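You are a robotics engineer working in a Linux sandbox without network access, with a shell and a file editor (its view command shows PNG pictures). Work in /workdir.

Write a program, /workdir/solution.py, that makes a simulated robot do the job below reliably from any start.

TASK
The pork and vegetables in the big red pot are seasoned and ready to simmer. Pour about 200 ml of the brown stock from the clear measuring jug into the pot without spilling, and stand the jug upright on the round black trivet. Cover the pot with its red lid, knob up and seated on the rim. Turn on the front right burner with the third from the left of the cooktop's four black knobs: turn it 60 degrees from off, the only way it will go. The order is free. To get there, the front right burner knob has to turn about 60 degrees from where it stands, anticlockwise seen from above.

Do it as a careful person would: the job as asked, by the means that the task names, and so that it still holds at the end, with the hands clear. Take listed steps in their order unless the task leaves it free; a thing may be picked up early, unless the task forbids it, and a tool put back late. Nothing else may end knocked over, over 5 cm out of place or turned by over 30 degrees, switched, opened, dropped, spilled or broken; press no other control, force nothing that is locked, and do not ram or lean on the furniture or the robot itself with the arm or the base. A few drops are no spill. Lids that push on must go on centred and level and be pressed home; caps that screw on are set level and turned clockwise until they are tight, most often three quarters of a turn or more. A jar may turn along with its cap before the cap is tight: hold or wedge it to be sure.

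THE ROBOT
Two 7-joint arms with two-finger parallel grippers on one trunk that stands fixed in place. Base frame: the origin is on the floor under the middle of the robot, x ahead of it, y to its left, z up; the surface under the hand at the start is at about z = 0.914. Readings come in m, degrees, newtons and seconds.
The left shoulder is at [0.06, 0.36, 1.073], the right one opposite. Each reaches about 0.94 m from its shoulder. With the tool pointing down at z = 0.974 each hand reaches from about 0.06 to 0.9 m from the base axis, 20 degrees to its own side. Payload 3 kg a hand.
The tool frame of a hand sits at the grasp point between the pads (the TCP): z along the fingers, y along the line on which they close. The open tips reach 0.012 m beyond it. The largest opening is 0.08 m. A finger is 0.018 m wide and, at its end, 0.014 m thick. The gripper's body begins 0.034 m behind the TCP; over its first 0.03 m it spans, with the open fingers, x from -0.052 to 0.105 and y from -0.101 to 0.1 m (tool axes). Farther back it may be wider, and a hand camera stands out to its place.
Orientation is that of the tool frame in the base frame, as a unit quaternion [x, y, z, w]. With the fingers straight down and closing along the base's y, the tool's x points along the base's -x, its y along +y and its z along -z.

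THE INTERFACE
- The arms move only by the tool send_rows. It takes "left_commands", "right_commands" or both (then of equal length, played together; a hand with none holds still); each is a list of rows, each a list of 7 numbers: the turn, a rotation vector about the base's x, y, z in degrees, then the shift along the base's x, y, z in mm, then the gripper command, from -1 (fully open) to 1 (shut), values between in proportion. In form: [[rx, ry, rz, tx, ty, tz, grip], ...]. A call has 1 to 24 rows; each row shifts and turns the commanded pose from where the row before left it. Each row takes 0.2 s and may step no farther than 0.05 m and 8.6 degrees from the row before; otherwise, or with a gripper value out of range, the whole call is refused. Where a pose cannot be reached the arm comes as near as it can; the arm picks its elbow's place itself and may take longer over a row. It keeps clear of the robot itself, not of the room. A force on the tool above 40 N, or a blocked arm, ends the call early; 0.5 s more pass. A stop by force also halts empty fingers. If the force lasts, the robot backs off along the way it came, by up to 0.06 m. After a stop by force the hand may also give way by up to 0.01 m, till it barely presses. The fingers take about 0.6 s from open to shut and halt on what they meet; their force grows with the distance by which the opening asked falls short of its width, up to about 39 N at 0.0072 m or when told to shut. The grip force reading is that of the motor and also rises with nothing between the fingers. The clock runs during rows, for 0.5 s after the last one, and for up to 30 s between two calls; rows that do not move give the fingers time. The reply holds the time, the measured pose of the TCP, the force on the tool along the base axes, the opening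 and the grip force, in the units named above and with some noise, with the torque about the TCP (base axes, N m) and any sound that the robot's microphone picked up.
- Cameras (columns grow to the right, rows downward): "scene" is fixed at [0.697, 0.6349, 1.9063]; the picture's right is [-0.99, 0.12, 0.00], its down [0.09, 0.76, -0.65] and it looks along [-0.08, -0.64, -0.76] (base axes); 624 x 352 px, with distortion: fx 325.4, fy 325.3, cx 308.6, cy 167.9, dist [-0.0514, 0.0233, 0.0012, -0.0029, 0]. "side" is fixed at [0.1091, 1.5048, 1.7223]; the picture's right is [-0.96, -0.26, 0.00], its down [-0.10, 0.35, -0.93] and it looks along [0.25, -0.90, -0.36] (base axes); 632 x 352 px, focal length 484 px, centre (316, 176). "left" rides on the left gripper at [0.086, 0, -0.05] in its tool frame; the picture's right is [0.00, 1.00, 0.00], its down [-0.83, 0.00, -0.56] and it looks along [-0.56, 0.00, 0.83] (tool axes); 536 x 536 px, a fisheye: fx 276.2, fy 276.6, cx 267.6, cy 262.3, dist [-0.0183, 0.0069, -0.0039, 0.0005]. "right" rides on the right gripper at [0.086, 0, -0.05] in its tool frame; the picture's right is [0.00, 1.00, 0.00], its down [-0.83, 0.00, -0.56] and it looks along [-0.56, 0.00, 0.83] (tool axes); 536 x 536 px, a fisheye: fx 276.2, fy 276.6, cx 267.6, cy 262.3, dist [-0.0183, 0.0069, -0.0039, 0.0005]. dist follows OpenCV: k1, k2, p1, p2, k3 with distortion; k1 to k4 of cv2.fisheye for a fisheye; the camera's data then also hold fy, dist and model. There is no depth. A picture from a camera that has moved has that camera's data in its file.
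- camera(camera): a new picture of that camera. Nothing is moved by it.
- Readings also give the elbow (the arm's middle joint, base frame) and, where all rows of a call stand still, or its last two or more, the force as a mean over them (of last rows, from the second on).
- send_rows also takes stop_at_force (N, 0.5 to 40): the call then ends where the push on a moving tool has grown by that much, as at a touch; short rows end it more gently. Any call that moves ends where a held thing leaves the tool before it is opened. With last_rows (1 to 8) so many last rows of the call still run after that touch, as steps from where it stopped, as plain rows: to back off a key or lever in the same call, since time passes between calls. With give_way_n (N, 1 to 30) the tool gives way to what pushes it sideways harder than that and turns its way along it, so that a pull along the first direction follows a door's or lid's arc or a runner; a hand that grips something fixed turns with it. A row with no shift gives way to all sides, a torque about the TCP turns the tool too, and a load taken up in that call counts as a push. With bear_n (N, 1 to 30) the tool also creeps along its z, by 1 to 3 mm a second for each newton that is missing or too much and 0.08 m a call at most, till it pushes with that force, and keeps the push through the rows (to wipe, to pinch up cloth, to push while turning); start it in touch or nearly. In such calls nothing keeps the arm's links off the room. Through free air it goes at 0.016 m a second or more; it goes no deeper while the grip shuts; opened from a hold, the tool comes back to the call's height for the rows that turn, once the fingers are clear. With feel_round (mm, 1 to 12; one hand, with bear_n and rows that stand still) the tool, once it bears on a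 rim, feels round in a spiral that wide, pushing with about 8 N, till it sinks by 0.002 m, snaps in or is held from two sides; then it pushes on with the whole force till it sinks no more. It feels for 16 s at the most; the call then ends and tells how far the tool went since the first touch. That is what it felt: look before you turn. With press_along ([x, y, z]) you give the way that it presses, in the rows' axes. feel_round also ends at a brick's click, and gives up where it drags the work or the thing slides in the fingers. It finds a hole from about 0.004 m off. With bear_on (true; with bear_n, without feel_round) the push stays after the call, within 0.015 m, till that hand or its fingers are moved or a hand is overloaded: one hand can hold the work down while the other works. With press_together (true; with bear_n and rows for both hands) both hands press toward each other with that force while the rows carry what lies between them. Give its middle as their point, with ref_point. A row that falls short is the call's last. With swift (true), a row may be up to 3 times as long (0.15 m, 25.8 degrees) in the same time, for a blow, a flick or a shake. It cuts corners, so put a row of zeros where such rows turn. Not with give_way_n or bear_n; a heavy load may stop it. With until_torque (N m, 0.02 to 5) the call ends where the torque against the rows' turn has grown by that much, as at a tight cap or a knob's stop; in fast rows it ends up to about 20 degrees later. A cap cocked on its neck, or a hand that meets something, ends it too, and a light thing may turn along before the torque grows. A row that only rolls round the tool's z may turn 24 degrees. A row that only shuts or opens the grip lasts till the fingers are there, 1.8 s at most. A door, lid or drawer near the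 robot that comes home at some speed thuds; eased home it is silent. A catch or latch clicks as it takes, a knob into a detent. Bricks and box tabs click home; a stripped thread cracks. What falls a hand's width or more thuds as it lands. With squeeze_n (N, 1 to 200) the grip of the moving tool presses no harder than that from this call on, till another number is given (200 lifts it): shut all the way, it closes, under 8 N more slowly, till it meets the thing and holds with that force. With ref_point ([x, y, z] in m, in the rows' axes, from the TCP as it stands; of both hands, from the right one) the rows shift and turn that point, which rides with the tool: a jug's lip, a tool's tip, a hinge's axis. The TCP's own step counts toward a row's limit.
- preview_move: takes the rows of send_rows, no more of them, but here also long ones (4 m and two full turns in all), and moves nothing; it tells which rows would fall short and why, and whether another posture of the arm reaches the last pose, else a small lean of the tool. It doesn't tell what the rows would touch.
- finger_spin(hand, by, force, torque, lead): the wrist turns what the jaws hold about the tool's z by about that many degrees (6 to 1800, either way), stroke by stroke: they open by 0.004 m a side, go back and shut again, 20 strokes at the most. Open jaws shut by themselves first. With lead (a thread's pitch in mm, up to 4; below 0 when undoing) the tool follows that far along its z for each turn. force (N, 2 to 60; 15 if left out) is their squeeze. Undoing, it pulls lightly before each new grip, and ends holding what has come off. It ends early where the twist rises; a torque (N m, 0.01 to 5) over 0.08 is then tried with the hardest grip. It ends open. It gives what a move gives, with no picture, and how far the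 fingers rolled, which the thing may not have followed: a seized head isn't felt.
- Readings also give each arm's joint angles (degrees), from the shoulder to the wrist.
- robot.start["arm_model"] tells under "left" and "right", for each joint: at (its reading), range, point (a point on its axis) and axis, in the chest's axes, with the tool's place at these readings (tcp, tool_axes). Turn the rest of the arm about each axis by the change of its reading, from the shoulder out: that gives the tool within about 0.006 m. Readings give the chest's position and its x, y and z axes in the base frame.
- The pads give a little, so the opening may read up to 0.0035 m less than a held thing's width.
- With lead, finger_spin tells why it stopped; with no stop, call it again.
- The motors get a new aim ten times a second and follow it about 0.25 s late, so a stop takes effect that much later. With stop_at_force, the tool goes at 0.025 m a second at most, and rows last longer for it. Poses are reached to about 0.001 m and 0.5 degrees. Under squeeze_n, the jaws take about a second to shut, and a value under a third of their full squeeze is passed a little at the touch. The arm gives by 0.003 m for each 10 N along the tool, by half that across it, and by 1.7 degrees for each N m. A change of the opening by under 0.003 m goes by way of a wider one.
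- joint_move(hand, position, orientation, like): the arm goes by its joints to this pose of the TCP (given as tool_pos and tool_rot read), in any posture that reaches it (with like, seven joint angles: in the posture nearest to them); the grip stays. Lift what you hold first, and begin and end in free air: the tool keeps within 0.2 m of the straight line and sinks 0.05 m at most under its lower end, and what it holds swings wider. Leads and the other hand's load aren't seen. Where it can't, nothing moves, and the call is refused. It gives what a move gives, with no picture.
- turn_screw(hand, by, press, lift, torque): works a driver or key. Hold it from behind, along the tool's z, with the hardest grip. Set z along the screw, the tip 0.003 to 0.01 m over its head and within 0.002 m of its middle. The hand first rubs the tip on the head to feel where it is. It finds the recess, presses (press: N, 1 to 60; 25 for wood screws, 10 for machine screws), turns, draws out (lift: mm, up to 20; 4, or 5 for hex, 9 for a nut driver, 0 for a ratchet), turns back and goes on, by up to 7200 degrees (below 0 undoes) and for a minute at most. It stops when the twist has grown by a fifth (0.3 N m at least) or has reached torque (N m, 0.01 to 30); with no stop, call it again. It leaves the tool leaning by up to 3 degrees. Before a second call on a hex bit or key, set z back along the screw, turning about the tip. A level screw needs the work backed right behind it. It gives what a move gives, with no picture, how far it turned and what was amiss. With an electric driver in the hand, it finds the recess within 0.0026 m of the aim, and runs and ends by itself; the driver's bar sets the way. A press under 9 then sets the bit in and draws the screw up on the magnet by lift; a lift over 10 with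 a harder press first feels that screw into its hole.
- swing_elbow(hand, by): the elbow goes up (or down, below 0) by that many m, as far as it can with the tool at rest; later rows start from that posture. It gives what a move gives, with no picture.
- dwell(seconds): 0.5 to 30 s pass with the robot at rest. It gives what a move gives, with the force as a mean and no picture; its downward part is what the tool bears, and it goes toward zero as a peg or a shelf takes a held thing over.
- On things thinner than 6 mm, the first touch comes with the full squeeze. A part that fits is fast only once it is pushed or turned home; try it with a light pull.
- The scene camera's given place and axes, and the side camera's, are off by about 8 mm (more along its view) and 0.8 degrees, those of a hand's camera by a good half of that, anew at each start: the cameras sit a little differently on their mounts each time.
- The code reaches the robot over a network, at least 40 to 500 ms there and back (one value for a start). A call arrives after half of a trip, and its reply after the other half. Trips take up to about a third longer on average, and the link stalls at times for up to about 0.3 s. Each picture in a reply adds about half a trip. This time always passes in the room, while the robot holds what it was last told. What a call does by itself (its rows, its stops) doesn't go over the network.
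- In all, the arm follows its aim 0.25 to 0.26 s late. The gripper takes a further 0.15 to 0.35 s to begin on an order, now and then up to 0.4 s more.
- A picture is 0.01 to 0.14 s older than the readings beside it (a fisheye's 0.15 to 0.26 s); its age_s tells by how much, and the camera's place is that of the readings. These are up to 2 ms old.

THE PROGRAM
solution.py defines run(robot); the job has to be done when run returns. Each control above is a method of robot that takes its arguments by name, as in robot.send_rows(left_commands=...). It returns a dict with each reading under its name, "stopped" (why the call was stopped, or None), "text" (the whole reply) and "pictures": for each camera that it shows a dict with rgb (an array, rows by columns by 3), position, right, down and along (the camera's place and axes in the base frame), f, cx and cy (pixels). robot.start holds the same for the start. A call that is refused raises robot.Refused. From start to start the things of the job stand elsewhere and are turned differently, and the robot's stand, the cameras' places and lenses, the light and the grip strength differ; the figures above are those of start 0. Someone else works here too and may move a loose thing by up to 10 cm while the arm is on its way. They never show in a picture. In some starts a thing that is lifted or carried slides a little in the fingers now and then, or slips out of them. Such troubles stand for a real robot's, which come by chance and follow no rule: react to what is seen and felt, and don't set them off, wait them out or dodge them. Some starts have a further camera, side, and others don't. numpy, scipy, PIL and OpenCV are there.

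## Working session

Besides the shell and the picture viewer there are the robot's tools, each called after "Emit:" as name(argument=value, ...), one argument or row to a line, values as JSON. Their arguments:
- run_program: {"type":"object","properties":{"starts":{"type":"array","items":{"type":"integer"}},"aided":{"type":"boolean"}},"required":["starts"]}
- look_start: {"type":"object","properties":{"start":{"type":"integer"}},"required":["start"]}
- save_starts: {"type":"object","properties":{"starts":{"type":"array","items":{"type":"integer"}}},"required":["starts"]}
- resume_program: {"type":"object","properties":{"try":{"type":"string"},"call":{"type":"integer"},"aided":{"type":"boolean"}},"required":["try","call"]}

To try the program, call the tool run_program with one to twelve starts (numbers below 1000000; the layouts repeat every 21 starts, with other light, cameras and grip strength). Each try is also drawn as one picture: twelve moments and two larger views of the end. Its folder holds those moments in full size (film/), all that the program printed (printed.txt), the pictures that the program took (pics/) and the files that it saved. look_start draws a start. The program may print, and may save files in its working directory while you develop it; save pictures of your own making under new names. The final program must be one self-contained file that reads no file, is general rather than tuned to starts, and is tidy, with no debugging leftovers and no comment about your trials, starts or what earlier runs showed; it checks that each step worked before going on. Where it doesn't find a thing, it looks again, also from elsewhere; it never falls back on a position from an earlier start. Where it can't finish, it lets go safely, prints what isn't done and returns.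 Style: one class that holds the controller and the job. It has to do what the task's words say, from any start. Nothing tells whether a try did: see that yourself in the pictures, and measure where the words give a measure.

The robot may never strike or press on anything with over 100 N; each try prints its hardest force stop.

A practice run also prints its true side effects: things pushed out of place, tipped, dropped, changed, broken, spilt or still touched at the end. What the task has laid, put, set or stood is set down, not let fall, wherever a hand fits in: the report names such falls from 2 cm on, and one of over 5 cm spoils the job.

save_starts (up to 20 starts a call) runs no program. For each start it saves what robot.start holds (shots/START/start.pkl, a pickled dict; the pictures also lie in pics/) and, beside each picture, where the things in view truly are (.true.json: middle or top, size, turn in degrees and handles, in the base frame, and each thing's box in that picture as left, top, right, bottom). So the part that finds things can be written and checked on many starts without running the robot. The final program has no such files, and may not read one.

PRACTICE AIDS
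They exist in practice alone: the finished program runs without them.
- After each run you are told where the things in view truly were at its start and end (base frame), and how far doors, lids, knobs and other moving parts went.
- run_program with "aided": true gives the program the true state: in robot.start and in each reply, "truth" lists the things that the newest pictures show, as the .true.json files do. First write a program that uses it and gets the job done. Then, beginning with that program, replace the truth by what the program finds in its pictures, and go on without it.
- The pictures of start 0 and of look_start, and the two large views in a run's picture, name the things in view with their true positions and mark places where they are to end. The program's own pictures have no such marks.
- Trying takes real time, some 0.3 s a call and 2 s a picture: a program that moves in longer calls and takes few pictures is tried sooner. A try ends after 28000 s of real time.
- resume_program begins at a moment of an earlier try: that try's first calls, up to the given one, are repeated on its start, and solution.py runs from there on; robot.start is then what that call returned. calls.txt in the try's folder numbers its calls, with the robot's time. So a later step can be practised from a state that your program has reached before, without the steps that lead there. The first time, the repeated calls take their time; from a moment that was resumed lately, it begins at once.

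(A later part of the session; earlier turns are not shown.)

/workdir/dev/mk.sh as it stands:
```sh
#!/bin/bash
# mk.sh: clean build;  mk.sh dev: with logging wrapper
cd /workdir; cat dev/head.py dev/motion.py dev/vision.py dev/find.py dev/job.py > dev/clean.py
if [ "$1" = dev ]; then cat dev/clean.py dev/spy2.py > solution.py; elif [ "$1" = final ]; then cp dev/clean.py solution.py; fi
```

```bash
cd /workdir/dev; ./mk.sh; sed -n 1,420p clean.py
```

```text
"""Pour stock into the pot, stand the jug on the trivet, cover the pot and turn on the burner.

The right arm does the whole job and finds the things with the camera on its hand.
Lengths are in m and angles in degrees, but joint angles and rotation vectors are in radians.
"""
import collections
import itertools

import cv2
import numpy as np
from scipy.optimize import least_squares
from scipy.spatial.transform import Rotation

ORIGIN = np.zeros(3)
UP = np.array([0.0, 0.0, 1.0])
HEADINGS = Rotation.from_euler('z', np.arange(360)[:, None], degrees=True).as_matrix()
ATTEMPTS = 5

# The hand: its camera and the outer tip corners of its open pads in the tool frame, its opening and its length.
CAMERA = np.array([0.086, 0.0, -0.05])
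CAMERA_AXES = np.array([[0.0, -0.827, -0.5622], [1.0, 0.0, 0.0], [0.0, -0.5622, 0.827]])
PAD_CORNERS = np.array([[0.009, 0.0492, 0.009], [0.009, -0.0492, 0.009]])
OPEN = 0.08
HAND_LENGTH = 0.24

# The counter in front of the robot, and the camera's places and the hand's turns that show all of it.
COUNTER = 0.914
WORKTOP, WORKTOP_REACH = np.array([0.7, -0.08, COUNTER]), 0.55
SWEEP = [((0.47, -0.27, 1.33), (0, -10, 0)), ((0.50, -0.16, 1.31), (0, 0, -90)),
         ((0.45, 0.08, 1.28), (15, 40, 180)), ((0.55, -0.15, 1.32), (-5, 45, 180))]

# Sizes of the things. The jug's frame has x toward the spout and z up from its foot.
JUG_LIP = np.array([0.072, 0.0, 0.145])
JUG_TOE = np.array([0.047, 0.0, 0.0])
JUG_GRASP = np.array([-0.086, 0.0, 0.127])
JUG_TAPER = 0.09
HANDLE_WIDTH = 0.022
TRIVET_HEIGHT = 0.018
POT_HEIGHT = 0.140
LID_SEAT = 0.136
LID_GRASP = 0.060
LID_KNOB_WIDTH = 0.054
KNOB_GRASP = 0.027
KNOB_WIDTH = 0.010
KNOB_TURN = 60

# The stock. The jug hangs in balance from its handle at one tilt, and begins to pour at another.
POUR_ML = 200
ML_WEIGHT = 0.00981
ML_PER_DEGREE = 27
ML_PER_M = 7500
BALANCE_TILT = 52
LEVER_PER_DEGREE = 0.0016
FLOW_TILT = 55

# Weights on the logarithms of red, green and blue.
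BRIGHT = np.array([0.3, 0.5, 0.2])
RED = np.array([1.0, -0.7, -0.3])
YELLOW = np.array([0.4, 0.6, -1.0])

# A round edge: its radius, its height over the thing's foot, and the colour in which it falls off outward.
Ring = collections.namedtuple('Ring', 'radius height colour')
RINGS = {'jug': [Ring(0.0517, 0.0615, YELLOW - 0.5 * BRIGHT)],
         'trivet': [Ring(0.0907, 0.0147, -0.7 * BRIGHT)],
         'lid': [Ring(0.1346, 0.0094, RED - 0.3 * BRIGHT), Ring(0.0272, 0.0644, -RED)],
         'pot': [Ring(0.1321, 0.1388, YELLOW + 0.4 * BRIGHT)],
         'knob': [Ring(0.0185, 0.0044, -0.5 * BRIGHT)]}


def way(heading):
    """Level unit vector at a heading."""
    return np.array([np.cos(np.radians(heading)), np.sin(np.radians(heading)), 0.0])


def wrap(angle):
    return (angle + 180) % 360 - 180


def apart(a, b):
    """Level distance between two points."""
    return np.hypot(a[0] - b[0], a[1] - b[1])


def tipped(heading, tilt=0.0):
    """Axes of a thing that faces a heading and is tipped forward by tilt."""
    return Rotation.from_euler('ZY', [heading, tilt], degrees=True).as_matrix()


def facing(axes):
    """Heading and forward tilt of a thing with these axes."""
    return Rotation.from_matrix(axes).as_euler('ZYX', degrees=True)[:2]


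def hand(heading, lean=0.0, roll=180.0):
    """Tool axes: fingers down, leaned toward a heading; roll 180 puts the camera on that side."""
    return Rotation.from_euler('ZYZ', [heading, 180 - lean, roll], degrees=True).as_matrix()


def turn_of(matrix):
    return Rotation.from_matrix(matrix).as_rotvec()


def turned(vector):
    return cv2.Rodrigues(np.asarray(vector, float))[0]


def summit(values, at):
    """Where the parabola through a local maximum and its neighbours peaks."""
    before, top, after = values[at - 1:at + 2]
    return at + 0.5 * (after - before) / max(2 * top - before - after, 1e-9)


class Cook:
    """Controller of the right arm and its camera, and the job done with them."""

    def __init__(self, robot):
        self.robot = robot
        self.now = robot.start
        self.jaws = -1.0

        model = robot.start['arm_model']['right']
        chest = np.array(robot.start['chest position'])
        self.home = np.radians(model['at'])
        self.limits = np.radians(model['range'])
        self.pivots = np.array(model['point']) + chest
        self.axes = np.array(model['axis']) / np.linalg.norm(model['axis'], axis=1)[:, None]
        self.tool = np.array(model['tcp']) + chest, Rotation.from_matrix(np.array(model['tool_axes']).T).as_matrix()

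        pos, rot = self.pose()
        self.camera_shift = pos + rot @ CAMERA - robot.start['pictures']['right']['position']
        self.mount = np.zeros(6)        # shift and turn of the camera on its mount
        self.album = []                 # the pictures from which those are found

        self.rings = dict(RINGS)
        self.places = {}                # where each thing's foot was last seen
        self.doubted = ORIGIN           # the last place that a close look did not bear out
        self.engaged = False            # whether the fingers are around something
        self.load = None                # the name of what the hand carries
        self.held = ORIGIN, np.eye(3)   # its foot and axes in the tool frame
        self.full_weight = None
        self.knob_off = None

    # ------------------------------------------------------------------ kinematics

    def forward(self, joints):
        """Tool position and axes, the joints' places and the Jacobian at these joint angles."""
        rot, shift = np.eye(3), np.zeros(3)
        places, axes = np.empty((7, 3)), np.empty((7, 3))
        for i in range(7):
            places[i], axes[i] = rot @ self.pivots[i] + shift, rot @ self.axes[i]
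            rot = rot @ turned(self.axes[i] * (joints[i] - self.home[i]))
            shift = places[i] - rot @ self.pivots[i]
        tip = rot @ self.tool[0] + shift
        return tip, rot @ self.tool[1], places, np.vstack([np.cross(axes, tip - places).T, 0.3 * axes.T])

    def reach(self, joints, pos, rot):
        """The joint angles nearest to the given ones that bring the tool to a pose, or None."""
        for _ in range(30):
            tip, axes, _, jac = self.forward(joints)
            miss = np.r_[pos - tip, 0.3 * turn_of(rot @ axes.T)]
            if np.linalg.norm(miss) < 0.0005:
                middle = self.limits.mean(1)
                return middle + np.radians(wrap(np.degrees(joints - middle)))
            step = jac.T @ np.linalg.solve(jac @ jac.T + 2e-4 * np.eye(6), miss)
            joints = joints + step * min(1.0, 0.4 / np.abs(step).max())
        return None

    def clearance(self, joints):
        """How far a posture is from joint stops, the wall, the counter and the robot: about degrees."""
        tip, rot, places, _ = self.forward(joints)
        shoulder, elbow, wrist = places[0], places[3], places[4]
        limb = np.vstack([np.linspace(elbow, wrist, 4), tip - HAND_LENGTH * rot[:, 2]])[:, :2]
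        return min(np.degrees(np.minimum(joints - self.limits[:, 0], self.limits[:, 1] - joints).min()),
                   0.27 * (150 - abs(np.degrees(joints[2]))),
                   500 * (elbow[1] - shoulder[1] + 0.045),
                   300 * (elbow[2] - shoulder[2] - 0.05),
                   500 * (wrist[2] - COUNTER - 0.12),
                   300 * (np.linalg.norm(limb - [-0.04, 0.0], axis=1).min() - 0.14),
                   300 * (np.linalg.norm(limb - shoulder[:2] * [1, -1], axis=1).min() - 0.16))

    def follow(self, joints, stops):
        """The least clearance, and the last posture, when rows lead the tool from this posture through the poses."""
        least = min(self.clearance(joints), 24.0)
        for a, b in zip(stops, stops[1:]):
            count = 1 + int(max(np.linalg.norm(b[0] - a[0]) / 0.025, np.linalg.norm(turn_of(b[1] @ a[1].T)) / 0.1))
            for pose in self.line(a, b, np.arange(1, count + 1) / count):
                after = self.reach(joints, *pose)
                if after is None or np.abs(after - joints).max() > 1.0 or least < -20:
                    return -50.0, joints
                joints, least = after, min(least, self.clearance(after))
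        return least, joints

    def posture(self, stops, anew=True, now=None):
        """The rating and joint angles of the posture at the first pose from which rows best follow the others.

        Without anew, only postures count into which the elbow can swing from the present one."""
        pose = stops[0]
        now = np.radians(self.now['right_joint angles']) if now is None else now
        floor = min(self.clearance(now), 8.0) - 3
        usual = np.radians([self.bearing(pose[0]) - 20, 5, 30, 110, -30, 70, -45])
        usual[6] -= turn_of(self.forward(usual)[1].T @ pose[1])[2]
        options = []
        for seed in (now, usual) if anew else (now,):
            first = self.reach(seed, *pose)
            for sign in (1, -1):
                joints, along = first, None
                for _ in range(12):
                    if joints is None:
                        break
                    clear = self.clearance(joints)
                    if clear < floor and not anew:
                        break
                    options.append((min(clear, 24.0) - 3 * np.linalg.norm(joints - now), joints))
                    free = np.linalg.svd(self.forward(joints)[3])[2][-1]
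                    along = free * (sign * np.sign(free[2]) if along is None else np.sign(free @ along))
                    joints = self.reach(joints + 0.25 * along, *pose)
        best = -np.inf, -50.0, None
        for bound, joints in sorted(options, key=lambda option: -option[0]):
            if bound <= best[0]:
                break
            rating = self.follow(joints, stops)[0]
            if rating - 3 * np.linalg.norm(joints - now) > best[0]:
                best = rating - 3 * np.linalg.norm(joints - now), rating, joints
        return best[1:]

    def easiest(self, plan, options):
        """The first option whose plan of poses leaves the arm plenty of room, or else the one that leaves most."""
        ratings = []
        for option in options:
            ratings.append(self.posture(plan(option))[0])
            if ratings[-1] > 12:
                break
        return options[int(np.argmax(ratings))]

    def hops(self, first, last, slack):
        """Postures up to the last one, so close together that the tool stays within slack of a line."""
        middle = (first + last) / 2
        pos, rot = self.forward(middle)[:2]
        ends = self.forward(first), self.forward(last)
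        aim = (ends[0][0] + ends[1][0]) / 2
        if np.linalg.norm(pos - aim) < slack:
            return [last]
        swing = turn_of(ends[1][1] @ ends[0][1].T)
        middle = self.reach(middle, aim, turned(swing / 2) @ ends[0][1] if np.linalg.norm(swing) < 1 else rot)
        if middle is None or np.linalg.norm(middle - first) >= np.linalg.norm(last - first):
            raise RuntimeError('the arm finds no way to %s' % np.round(ends[1][0], 2))
        return self.hops(first, middle, slack) + self.hops(middle, last, slack)

    # ------------------------------------------------------------------ motion

    def do(self, control, **arguments):
        """Calls a control of the robot and keeps its readings."""
        try:
            self.now = getattr(self.robot, control)(**arguments)
        except self.robot.Refused as refusal:
            if 'may have moved' not in str(refusal):
                raise
            self.now = self.robot.dwell(seconds=0.5)
        if self.load and self.now['right_gripper_width'] < HANDLE_WIDTH / 2:
            lost, self.load = self.load, None
            self.places[lost] = np.r_[self.held_point(ORIGIN)[0][:2], COUNTER]
            raise RuntimeError('the %s slipped out' % lost)

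    def pose(self):
        return np.array(self.now['right_tool_pos']), Rotation.from_quat(self.now['right_tool_rot']).as_matrix()

    def bearing(self, point):
        """Heading from the right shoulder to a point."""
        return np.degrees(np.arctan2(point[1] - self.pivots[0][1], point[0] - self.pivots[0][0]))

    @staticmethod
    def line(start, end, shares, about=ORIGIN):
        """Tool poses between two poses, such that the tool's point about goes straight."""
        swing = turn_of(end[1] @ start[1].T)
        first, last = start[0] + start[1] @ about, end[0] + end[1] @ about
        rots = [turned(swing * share) @ start[1] for share in shares]
        return [(first + share * (last - first) - rot @ about, rot) for share, rot in zip(shares, rots)]

    def travel(self, pos, rot, then=(), slack=0.025, anew=True):
        """Goes by the joints to a pose, into the posture that suits the poses that are to follow.

        Where the robot refuses a hop, rows lead the tool the same way."""
        stops = [(np.asarray(pos), rot), *then]
        now = np.radians(self.now['right_joint angles'])
        rating, goal = self.posture(stops, anew)
        if rating < np.clip(self.clearance(now) - 2, -20, -6):
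            raise RuntimeError('the arm has no room at %s' % np.round(pos, 2))
        hops = self.hops(now, goal, slack) if np.abs(goal - now).max() > 0.02 else []
        for last, joints in zip([now, *hops], hops):
            tip, axes = stops[0] if joints is goal else self.forward(joints)[:2]
            try:
                self.do('joint_move', hand='right', position=tip.tolist(), like=np.degrees(joints).tolist(),
                        orientation=Rotation.from_matrix(axes).as_quat().tolist())
            except self.robot.Refused:
                self.move(*self.forward((last + joints) / 2)[:2])
                self.move(tip, axes)
            if self.now['stopped']:
                raise RuntimeError(self.now['stopped'])

    def make_room(self, *poses):
        """Swings the elbow, with the tool at rest, to where rows can lead through the poses."""
        self.travel(*self.pose(), then=poses, slack=0.006, anew=False)

    def move(self, pos, rot=None, about=ORIGIN, step=0.02, turn=3.0, **limits):
        """Leads the tool to a pose by rows, easing in and out. Returns whether a touch ended the move."""
        start = self.pose()
        end = np.asarray(pos), start[1] if rot is None else rot
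        path = self.line(start, end, np.linspace(0, 1, 11), about)
        length = 10 * max(np.linalg.norm(a[0] - b[0]) for a, b in zip(path, path[1:]))
        count = max(2.0, length / step, np.degrees(np.linalg.norm(turn_of(end[1] @ start[1].T))) / turn)
        calls = int(np.ceil(count / 16))
        eased = 0.5 - 0.5 * np.cos(np.linspace(0, np.pi, int(np.ceil(count / calls)) + 1))
        for left in range(calls, 0, -1):
            path = self.line(self.pose(), end, eased / left, about)
            rows = [[*np.degrees(turn_of(b[1] @ a[1].T)), *1000 * (b[0] - a[0]), self.jaws]
                    for a, b in zip(path, path[1:])]
            self.do('send_rows', right_commands=np.array(rows).tolist(), **limits)
            if self.now['stopped']:
                if 'stop_at_force' in limits:
                    return True
                raise RuntimeError(self.now['stopped'])
            short = np.r_[self.pose()[0] - path[-1][0], 0.1 * turn_of(self.pose()[1] @ path[-1][1].T)]
            if 'bear_n' not in limits and np.linalg.norm(short) > 0.015:
                raise RuntimeError('the arm does not reach %s' % np.round(path[-1][0], 2))
        return False

    def shift(self, by, **how):
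        return self.move(self.pose()[0] + by, **how)

    def lead(self, goal, *then):
        """Moves a long way by rows. The elbow swings before it, and also at a halt if that leaves more room."""
        def rate(halt):
            rating, joints = self.posture([here, halt], anew=False)
            if rating < direct:
                return rating
            return min(rating, self.posture([halt, goal, *then], False, self.follow(joints, [here, halt])[1])[0])

        here = self.pose()
        direct = self.posture([here, goal, *then], anew=False)[0]
        if direct < 6:
            halts = self.line(here, goal, (0.33, 0.67))
            if self.load and direct < 0:
                outward = 0.08 * way(self.bearing(here[0]))
                halts += [(np.r_[here[0][:2], max(here[0][2], goal[0][2])] + sign * outward, here[1])
                          for sign in (1, -1) if here[0][2] > COUNTER + 0.24]
            ratings = [rate(halt) for halt in halts]
            if max(ratings) > max(direct + 2, -2):
                self.make_room(halts[np.argmax(ratings)])
                self.move(*halts[np.argmax(ratings)])
            elif direct < 0:
                then = ()
        self.make_room(goal, *then)
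        self.move(*goal)

    def grip(self, width, squeeze=200):
        self.jaws = 1 - 2 * width / OPEN
        self.do('send_rows', right_commands=[[0, 0, 0, 0, 0, 0, self.jaws]] * (1 if width else 3), squeeze_n=squeeze)

    def grasp(self, name, pose, width, squeeze=200):
        """Brings the open fingers to a pose and shuts them on a part of that width."""
        self.engaged = True
        if self.move(*pose, step=0.008, stop_at_force=6):
            raise RuntimeError('the fingers met something on their way to the %s' % name)
        self.grip(0, squeeze)
        if abs(self.now['right_gripper_width'] - width) > 0.005:
            raise RuntimeError('the fingers missed the %s' % name)

    def let_go(self, back=0.045, height=COUNTER + 0.22):
        """Opens the fingers, draws them back and lifts the hand clear of the things."""
        self.load = None
        if self.jaws == 1:
            self.grip(min(OPEN, self.now['right_gripper_width'] + 0.028))
        if self.engaged:
            self.engaged = False
            self.shift(-back * self.pose()[1][:, 2], step=0.012)
        pos, rot = self.pose()
        if pos[2] < height - 0.01:
            aside = 0.03 * way(135) if pos[0] > 0.55 else ORIGIN
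            self.lead((np.r_[pos[:2], height] + aside, rot))

    def weigh(self, readings):
        """The mean weight of the load, and its mean moment about the line on which the fingers close."""
        total = np.zeros(2)
        for _ in range(readings):
            self.do('dwell', seconds=0.8)
            total += -self.now['right_mean force'][2], self.pose()[1][:, 1] @ self.now['right_moment']
        return total / readings

    def hold(self, pose, foot, axes):
        """Notes how a thing with this foot and these axes lies in the tool at a pose."""
        self.held = pose[1].T @ (foot - pose[0]), pose[1].T @ axes

    def held_point(self, point):
        """Where a point of the held thing is, and the thing's axes."""
        pos, rot = self.pose()
        return pos + rot @ (self.held[0] + self.held[1] @ point), rot @ self.held[1]

    def tool_for(self, point, target, axes):
        """The tool pose that puts a point of the held thing at a target, with the thing turned to these axes."""
        rot = axes @ self.held[1].T
        return target - rot @ (self.held[0] + self.held[1] @ point), rot

    def carry(self, point, target, axes, **how):
        return self.move(*self.tool_for(point, target, axes), about=self.held[0] + self.held[1] @ point, **how)

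    # ------------------------------------------------------------------ pictures

    def look(self):
        """A picture from the hand, once it has come to rest."""
        self.do('dwell', seconds=0.5)
        return self.develop(self.robot.camera(camera='right')['pictures']['right'], self.now['right_gripper_width'])

    def develop(self, picture, opening):
        """Adds the logarithm of the colours to a picture, blank where it shows the hand or nothing."""
        rows, columns = np.indices(picture['rgb'].shape[:2])
        u, v = np.abs(columns - picture['cx']), rows - picture['cy']
        inner = 1330 * opening - 16
        fingers = (v > 58) & (u > inner) & (u < inner + 72 + 0.7 * (v - 58))
        hidden = fingers | (v > 168 - u ** 2 / 1400) | (np.hypot(u, v) > 272)
        log = np.log(picture['rgb'].astype(np.float32) + 10)
```

```bash
cd /workdir/dev; sed -n 420,740p clean.py
```

```text
        log = np.log(picture['rgb'].astype(np.float32) + 10)
        return dict(picture, log=np.where(hidden[..., None], np.nan, log).astype(np.float32),
                    place=picture['position'] + self.camera_shift,
                    axes=np.array([picture['right'], picture['down'], picture['along']]).T)

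    def eye(self, picture, mount=None):
        """Place and axes of the camera, corrected for how it sits on its mount."""
        mount = self.mount if mount is None else mount
        return picture['place'] + picture['axes'] @ mount[:3], picture['axes'] @ turned(mount[3:])

    def sample(self, picture, points):
        """The log colours at which a grid of points in the room shows in a picture."""
        place, axes = self.eye(picture)
        rays = ((points - place) @ axes).astype(np.float32)
        off = np.maximum(np.hypot(rays[..., 0], rays[..., 1]), 1e-9)
        angle = np.arctan2(off, rays[..., 2])
        scale = angle * np.polyval([*picture['dist'][::-1], 1], angle ** 2) / off
        u, v = picture['f'] * rays[..., 0] * scale + picture['cx'], picture['fy'] * rays[..., 1] * scale + picture['cy']
        return cv2.remap(picture['log'], u.astype(np.float32), v.astype(np.float32), cv2.INTER_LINEAR,
                         borderValue=(np.nan,) * 3)

    @staticmethod
    def plane(low, high, height, pitch):
        """A level grid of points; x runs along its rows."""
        x, y = np.meshgrid(np.arange(low[0], high[0], pitch), np.arange(low[1], high[1], pitch))
        return np.dstack([x, y, np.full_like(x, height)])

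    def grain_matches(self, pictures):
        """Pairs of camera rays that meet in the same patch of the counter's grain."""
        pitch, half, span = 0.0012, 18, 12
        grid, maps = self.plane((0.33, -0.65), (0.8, 0.45), COUNTER, pitch), []
        for picture in pictures:
            grey = self.sample(picture, grid) @ np.float32(BRIGHT)
            grain = cv2.GaussianBlur(grey, (0, 0), 1) - cv2.GaussianBlur(grey, (0, 0), 4)
            rough = cv2.blur(np.float32(~(np.abs(grain) < 0.05)), (2 * half + 1, 2 * half + 1))
            maps.append((np.clip(np.nan_to_num(grain), -0.025, 0.025), rough < 0.02))
        pairs, rays, edge = [], [], half + span
        for i, j in itertools.combinations(range(len(pictures)), 2):
            usable = (maps[i][1] & maps[j][1])[edge:-edge:half, edge:-edge:half]
            for row, column in np.argwhere(usable) * half + edge:
                fit = cv2.matchTemplate(maps[j][0][row - edge:row + edge + 1, column - edge:column + edge + 1],
                                        maps[i][0][row - half:row + half + 1, column - half:column + half + 1],
                                        cv2.TM_CCOEFF_NORMED)
                _, top, _, (u, v) = cv2.minMaxLoc(fit)
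                rivals = cv2.circle(fit.copy(), (u, v), 4, -1, -1)
                if top > 0.3 and 0 < min(u, v) and max(u, v) < 2 * span and rivals.max() < 0.72 * top:
                    offset = pitch * np.array([summit(fit[v], u) - span, summit(fit[:, u], v) - span, 0])
                    eyes = self.eye(pictures[i]), self.eye(pictures[j])
                    pairs.append((i, j))
                    rays.append([(grid[row, column] + k * offset - eyes[k][0]) @ eyes[k][1] for k in (0, 1)])
        return np.array(pairs), np.array(rays)

    def pad_rays(self, hand_view):
        """Camera rays to the corners of the black pads, in a picture that is given in the tool frame."""
        place, axes = self.eye(hand_view)
        steps, rays = 0.0004 * np.arange(-30, 31), []
        outward, forward = np.meshgrid(steps, steps)
        for corner in PAD_CORNERS:
            patch = corner + np.dstack([0 * outward, np.sign(corner[1]) * outward, forward])
            grey = cv2.GaussianBlur(self.sample(hand_view, patch) @ BRIGHT, (0, 0), 1.5)
            across = np.gradient(grey[5:20].mean(0))
            column = 18 + across[18:-15].argmax()
            along = np.gradient(grey[:, column - 16:column - 5].mean(1))
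            row = 15 + along[15:-15].argmax()
            offset = np.array([0, np.sign(corner[1]) * (summit(across, column) - 30), summit(along, row) - 30])
            rays.append((corner + 0.0004 * offset - place) @ axes)
        return np.array(rays)

    def calibrate(self, pictures):
        """Finds how the camera sits on its mount. Returns how many patches agree with the result."""
        hand_view = dict(pictures[0], place=CAMERA, axes=CAMERA_AXES,
                         log=np.log(np.mean([picture['rgb'] for picture in pictures], 0, np.float32) + 10))

        def gaps(mount):
            places, axes = (np.array(part)[pairs] for part in zip(*[self.eye(picture, mount) for picture in pictures]))
            ways = np.einsum('nkij,nkj->nki', axes, rays)
            hits = places + ways * ((COUNTER - places[..., 2]) / ways[..., 2])[..., None]
            return (hits[:, 0, :2] - hits[:, 1, :2]) / 0.0004

        def misfit(mount):
            place, axes = self.eye(hand_view, mount)
            ways = pads @ axes.T
            hits = place + ways * (PAD_CORNERS[:, :1] - place[0]) / ways[:, :1]
            counter = np.arcsinh(gaps(mount).ravel()) * min(1.0, np.sqrt(20 / len(pairs)))
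            return np.r_[counter, trust * (hits - PAD_CORNERS).ravel() / 0.0002, mount[:3] / 0.005, mount[3:] / 0.008]

        for trust in 0.0, 1.0:
            (pairs, rays), pads = self.grain_matches(pictures), self.pad_rays(hand_view)
            if len(pairs) < 10:
                return 0
            self.mount = least_squares(misfit, self.mount, loss='soft_l1', x_scale=0.005).x
        return int((np.abs(gaps(self.mount)).max(1) < 2).sum())

    # ------------------------------------------------------------------ finding things

    def votes(self, pictures, ring, near, reach):
        """A grid of places around near, and for each the share of a ring's edge that shows around it."""
        pitch = min(0.002, ring.radius / 10)
        size = int(ring.radius / pitch) + 3
        margin = reach + size * pitch
        grid = self.plane(near - margin, near + margin, near[2] + ring.height, pitch)
        x, y = np.meshgrid(*[np.arange(-size, size + 1.0)] * 2)
        far = np.maximum(np.hypot(x, y), 1)
        band = np.exp(-0.5 * (far - ring.radius / pitch) ** 2)
        band /= band.sum()
        fall, seen = np.zeros((2, *grid.shape[:2])), np.zeros(grid.shape[:2])
        for picture in pictures:
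            shade = cv2.GaussianBlur(self.sample(picture, grid) @ ring.colour, (7, 7), 1.0)
            slope = np.array(np.gradient(shade)[::-1])
            steep = np.hypot(*slope)
            fall -= np.nan_to_num(slope / np.hypot(steep, 0.025))
            seen += np.isfinite(steep)
        agree = cv2.filter2D(fall[0], -1, band * x / far) + cv2.filter2D(fall[1], -1, band * y / far)
        share = agree / np.maximum(cv2.filter2D(seen, -1, band), 0.6 * np.sqrt(len(pictures)))
        return grid[size:-size, size:-size] - ring.height * UP, share[size:-size, size:-size]

    def edge(self, picture, ring, foot, axes, reach):
        """Rays to a ring's edge within reach of where it is thought to be, and how many spokes were in view."""
        angles = np.linspace(0, 2 * np.pi, 120, endpoint=False)
        spokes = np.c_[np.cos(angles), np.sin(angles), 0 * angles] @ axes.T
        centre, place = foot + ring.height * axes[:, 2], self.eye(picture)[0]
        pitch = max(0.0002, np.linalg.norm(centre - place) / 1000)
        radii = ring.radius + pitch * np.arange(-int(reach / pitch) - 8, int(reach / pitch) + 9)
        shade = self.sample(picture, centre + radii[None, :, None] * spokes[:, None]) @ ring.colour
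        fall = -np.gradient(cv2.GaussianBlur(shade, (13, 1), 2.5), axis=1)[:, 7:-7]
        whole = np.isfinite(fall).all(1)
        rays = []
        for spoke, profile in zip(spokes[whole], fall[whole]):
            at = profile.argmax()
            if 0 < at < len(profile) - 1 and profile[at] > 0.008:
                point = centre + spoke * (radii[7] + pitch * summit(profile, at))
                rays.append([*place, *point - place, ring.radius, ring.height])
        return np.reshape(rays, (-1, 8)), whole.sum()

    def fit(self, pictures, rings, foot, loose=False):
        """The exact foot and axes of a thing near a place, and the share of its visible edges that agree.

        Unless it is loose, the thing is taken to stand level at the given height."""
        def misfit(x):
            axes = turned([x[3], x[4], 0])
            places, ways = (rays[:, :3] - foot - x[:3]) @ axes, rays[:, 3:6] @ axes
            hits = places + ways * ((rays[:, 7] - places[:, 2]) / ways[:, 2])[:, None]
            return np.r_[np.hypot(hits[:, 0], hits[:, 1]) - rays[:, 6] - x[5], x * stiffness]

        stiffness = np.array([0, 0, 0.05, 0.01, 0.01, 10] if loose else [0, 0, 1000, 1000, 1000, 1])
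        x = np.zeros(6)
        for reach in 0.008, 0.004, 0.003:
            found = [self.edge(picture, ring, foot + x[:3], turned([x[3], x[4], 0]), reach)
                     for picture in pictures for ring in rings]
            rays, visible = np.vstack([part[0] for part in found]), sum(part[1] for part in found)
            if len(rays) < 12:
                return foot, np.eye(3), 0.0
            x = least_squares(misfit, x, loss='soft_l1', f_scale=reach / 10, x_scale=1 / (1 + stiffness)).x
        return foot + x[:3], turned([x[3], x[4], 0]), (np.abs(misfit(x)[:-6]) < 0.0015).sum() / max(visible, 40)

    def candidates(self, pictures, rings, near, reach, count=3):
        """The likeliest feet of a thing within reach of a place, each with a score from 0 to 1, the best first."""
        grid, share = self.votes(pictures, rings[0], near, reach)
        found = []
        for _ in range(count):
            at = np.unravel_index(share.argmax(), share.shape)
            foot, _, agree = self.fit(pictures, rings, grid[at])
            found.append((share[at] * agree, foot))
            share[np.linalg.norm(grid - grid[at], axis=2) < 0.03] = -1
        return sorted(found, key=lambda candidate: -candidate[0])

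    def jug_heading(self, pictures, foot):
        """Where the spout points, by the red scale, the handle and the rim; and how far that leads other headings."""
        def wall(height, first, last):
            return [(JUG_TOE[0] + 0.09 * height) * way(angle) + height * UP for angle in np.arange(first, last, 2.0)]

        scale = wall(0.123, 70, 112) + wall(0.0975, 70, 102) + wall(0.0975, 90, 102) + wall(0.071, 90, 102)
        handle = [[x, y, 0.132] for x in np.linspace(-0.094, -0.068, 12) for y in (-0.0108, 0.0108)]
        spout = [[0.0735 - 0.85 * abs(y), y, 0.145] for y in np.linspace(-0.026, 0.026, 20)]
        total = np.zeros(360)
        for points, across, colour, weight in ((scale, 0.006 * UP, RED, 1.0), (handle, 0.002 * way(90), BRIGHT, 1.0),
                                               (spout, 0.002 * way(0), BRIGHT, 0.5)):
            score = np.zeros(360)
            for picture in pictures:
                before, on, after = (self.swept(picture, foot, points + side * across) @ colour for side in (-1, 0, 1))
                if colour is RED:
                    sign = np.clip(np.minimum(on - before, on - after), -0.03, 0.03)
                else:
                    sign = np.minimum(np.hypot(after - before, 2 * on - before - after), 0.04)
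                if np.isfinite(sign).any():
                    score += np.nan_to_num(sign - np.nanmedian(sign)).mean(1)
            if colour is BRIGHT:
                score -= 0.5 * (np.roll(score, 8) + np.roll(score, -8))
            score -= np.median(score)
            total += weight * score / (1e-9 + 1.5 * np.median(np.abs(score)))
        return wrap(float(total.argmax())), total.max() - np.roll(total, -total.argmax())[26:-25].max()

    def knob_heading(self, picture, foot):
        """Where the white line on a knob points."""
        line = np.array([[x, 0.0, 0.028] for x in np.linspace(0.005, 0.014, 10)])
        left, on, right = (self.swept(picture, foot, line + [0, y, 0]) @ BRIGHT for y in (-0.003, 0.0, 0.003))
        ridge = np.nan_to_num(on - np.maximum(left, right)).mean(1)
        if ridge.max() < 0.25:
            raise RuntimeError('the line on the knob is not to be seen')
        return np.angle(np.maximum(ridge - ridge.max() / 2, 0) @ np.exp(1j * np.radians(np.arange(360))), deg=True)

    def swept(self, picture, foot, points):
        """The log colours at points of an upright thing, for each whole degree of its heading."""
        return self.sample(picture, foot + np.einsum('hij,pj->hpi', HEADINGS, points))

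    # ------------------------------------------------------------------ looking for things

    def view(self, target, back=0.0, side=0.0, height=0.33):
        """A picture of a place from above, with the camera at least that far back and that far to the left."""
        def plan(option):
            far, heading = back + option[0], self.bearing(target) + option[1]
            rot = hand(heading, 22 + np.degrees(np.arctan2(far, height)))
            return [(target - far * way(heading) + side * way(heading + 90) + height * UP - rot @ CAMERA, rot)]

        self.travel(*plan(self.easiest(plan, list(itertools.product((0, 0.08, 0.16), (-50, -30, -70, -10)))))[0])
        return self.look()

    def sweep(self, attempt):
        """Pictures of the whole worktop, taken from other places at each attempt."""
        aside = 0.05 * way(100 * attempt) + 0.02 * UP if attempt else ORIGIN
        pictures = []
        for camera, turns in SWEEP:
            self.travel(camera + aside - hand(*turns) @ CAMERA, hand(*turns))
            pictures.append(self.look())
        return pictures

    def spot(self, name, pictures, anywhere=False):
        """Notes where a thing shows, near its last place or anywhere. Returns whether it shows."""
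        near, reach = (WORKTOP, WORKTOP_REACH) if anywhere else (self.places[name], 0.13)
        score, foot = self.candidates(pictures, self.rings[name], near, reach)[0]
        if score > 0.22:
            self.places[name] = foot
        return score > 0.22

    def seek(self, name):
        """Looks down on a thing where it was last seen, or else where a sweep finds it. Returns the picture."""
        self.grip(OPEN)
        for attempt in range(3):
            if attempt == 0 or self.spot(name, self.sweep(attempt), anywhere=True):
                picture = self.view(self.places[name], back=0.04 * attempt)
                if self.spot(name, [picture]):
                    return picture
        raise RuntimeError('the %s is not to be seen' % name)

    def confirm(self, name):
        """Checks from close by that a thing is still at its place, and returns its foot as seen from here.

        A place that was doubted once and has since been found again from afar is trusted."""
        place = self.places[name]
        foot, _, agree = self.fit([self.look()], self.rings[name], place)
        if agree > 0.4 and apart(foot, place) < 0.006:
            return foot
        if apart(place, self.doubted) < 0.005:
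            return place
        self.doubted = place
        raise RuntimeError('the %s is no longer where it was' % name)

    def third_knob(self, pictures):
        """The foot of the third knob from the left, in the best row of four that is symmetric about its middle."""
        found = [knob for knob in self.candidates(pictures, RINGS['knob'], WORKTOP, WORKTOP_REACH, 8) if knob[0] > 0.25]
        for row in sorted(itertools.combinations(found, 4), key=lambda row: -sum(knob[0] for knob in row)):
            a, b, c, d = sorted((knob[1] for knob in row), key=lambda foot: -foot[1])
            if apart(a + d, b + c) < 0.015 and abs(np.cross(d - a, c - a)[2]) < 0.01 * apart(a, d):
                return c
        raise RuntimeError('the four knobs are not to be seen')

    def survey(self, attempt):
        """Takes the left hand out of the way, calibrates the camera and finds the things of the job."""
        step = 1000 * (np.array([0.25, 0.62, 1.35]) - self.now['left_tool_pos']) / 16
        self.do('send_rows', left_commands=[[0, 0, 0, *step.tolist(), -1]] * 16)
        pictures = self.sweep(attempt)
        self.album += pictures
        if self.calibrate(self.album) < 20:
            raise RuntimeError('the pictures of the counter do not match')
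        self.places['knob'] = self.third_knob(pictures)
        for name, views in ('jug', pictures), ('trivet', pictures), ('lid', pictures), ('pot', pictures[-1:]):
            if not self.spot(name, views, anywhere=True) and name not in self.places:
                raise RuntimeError('the %s is not to be seen' % name)

    # ------------------------------------------------------------------ the jug

    def study_jug(self):
        """Finds the jug's place from all round and returns its heading."""
        pictures = [self.seek('jug')]
        for back, side in (-0.055, -0.095), (-0.055, 0.095), (0.11, 0.0):
            pictures.append(self.view(self.places['jug'], back, side, 0.31))
        if len(self.album) < 8:
            self.album += pictures
            self.calibrate(self.album)
        self.places['jug'], _, agree = self.fit(pictures, self.rings['jug'], self.places['jug'])
        heading, lead = self.jug_heading(pictures, self.places['jug'])
        if agree < 0.5 or lead < 2:
            raise RuntimeError('it is not clear how the jug stands')
        return heading

    def spin_jug(self, heading, goal):
        """Takes the handle from above and turns the jug on the spot, toward a heading."""
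        foot = self.places['jug']

        def plan(option):
            pose = foot + tipped(heading) @ JUG_GRASP, hand(heading, 0, option[0])
            self.hold(pose, foot, tipped(heading))
            return [(pose[0] + 0.11 * UP, pose[1]),
                    *[self.tool_for(ORIGIN, foot, tipped(heading + part)) for part in np.linspace(0, option[1], 4)]]

        by = wrap(goal - heading)
        roll = 0 if by < 0 else 180
        roll, by = self.easiest(plan, [(roll, by), (180 - roll, by), (roll, by / 2), (180 - roll, by / 2)])
        above, *spin = plan((roll, by))
        self.travel(*above, then=spin)
        self.move(spin[0][0] + 0.045 * UP)
        self.confirm('jug')
        self.grasp('jug', spin[0], HANDLE_WIDTH)
        for part in by / 2, by:
            self.carry(ORIGIN, foot, tipped(heading + part), step=0.01, turn=5)
        self.let_go()

    def take_jug(self):
        """Turns the jug's handle to where the hand can take it from behind, takes it and lifts the jug."""
        def plan(heading):
            foot, ahead = self.places['jug'], way(heading)
```

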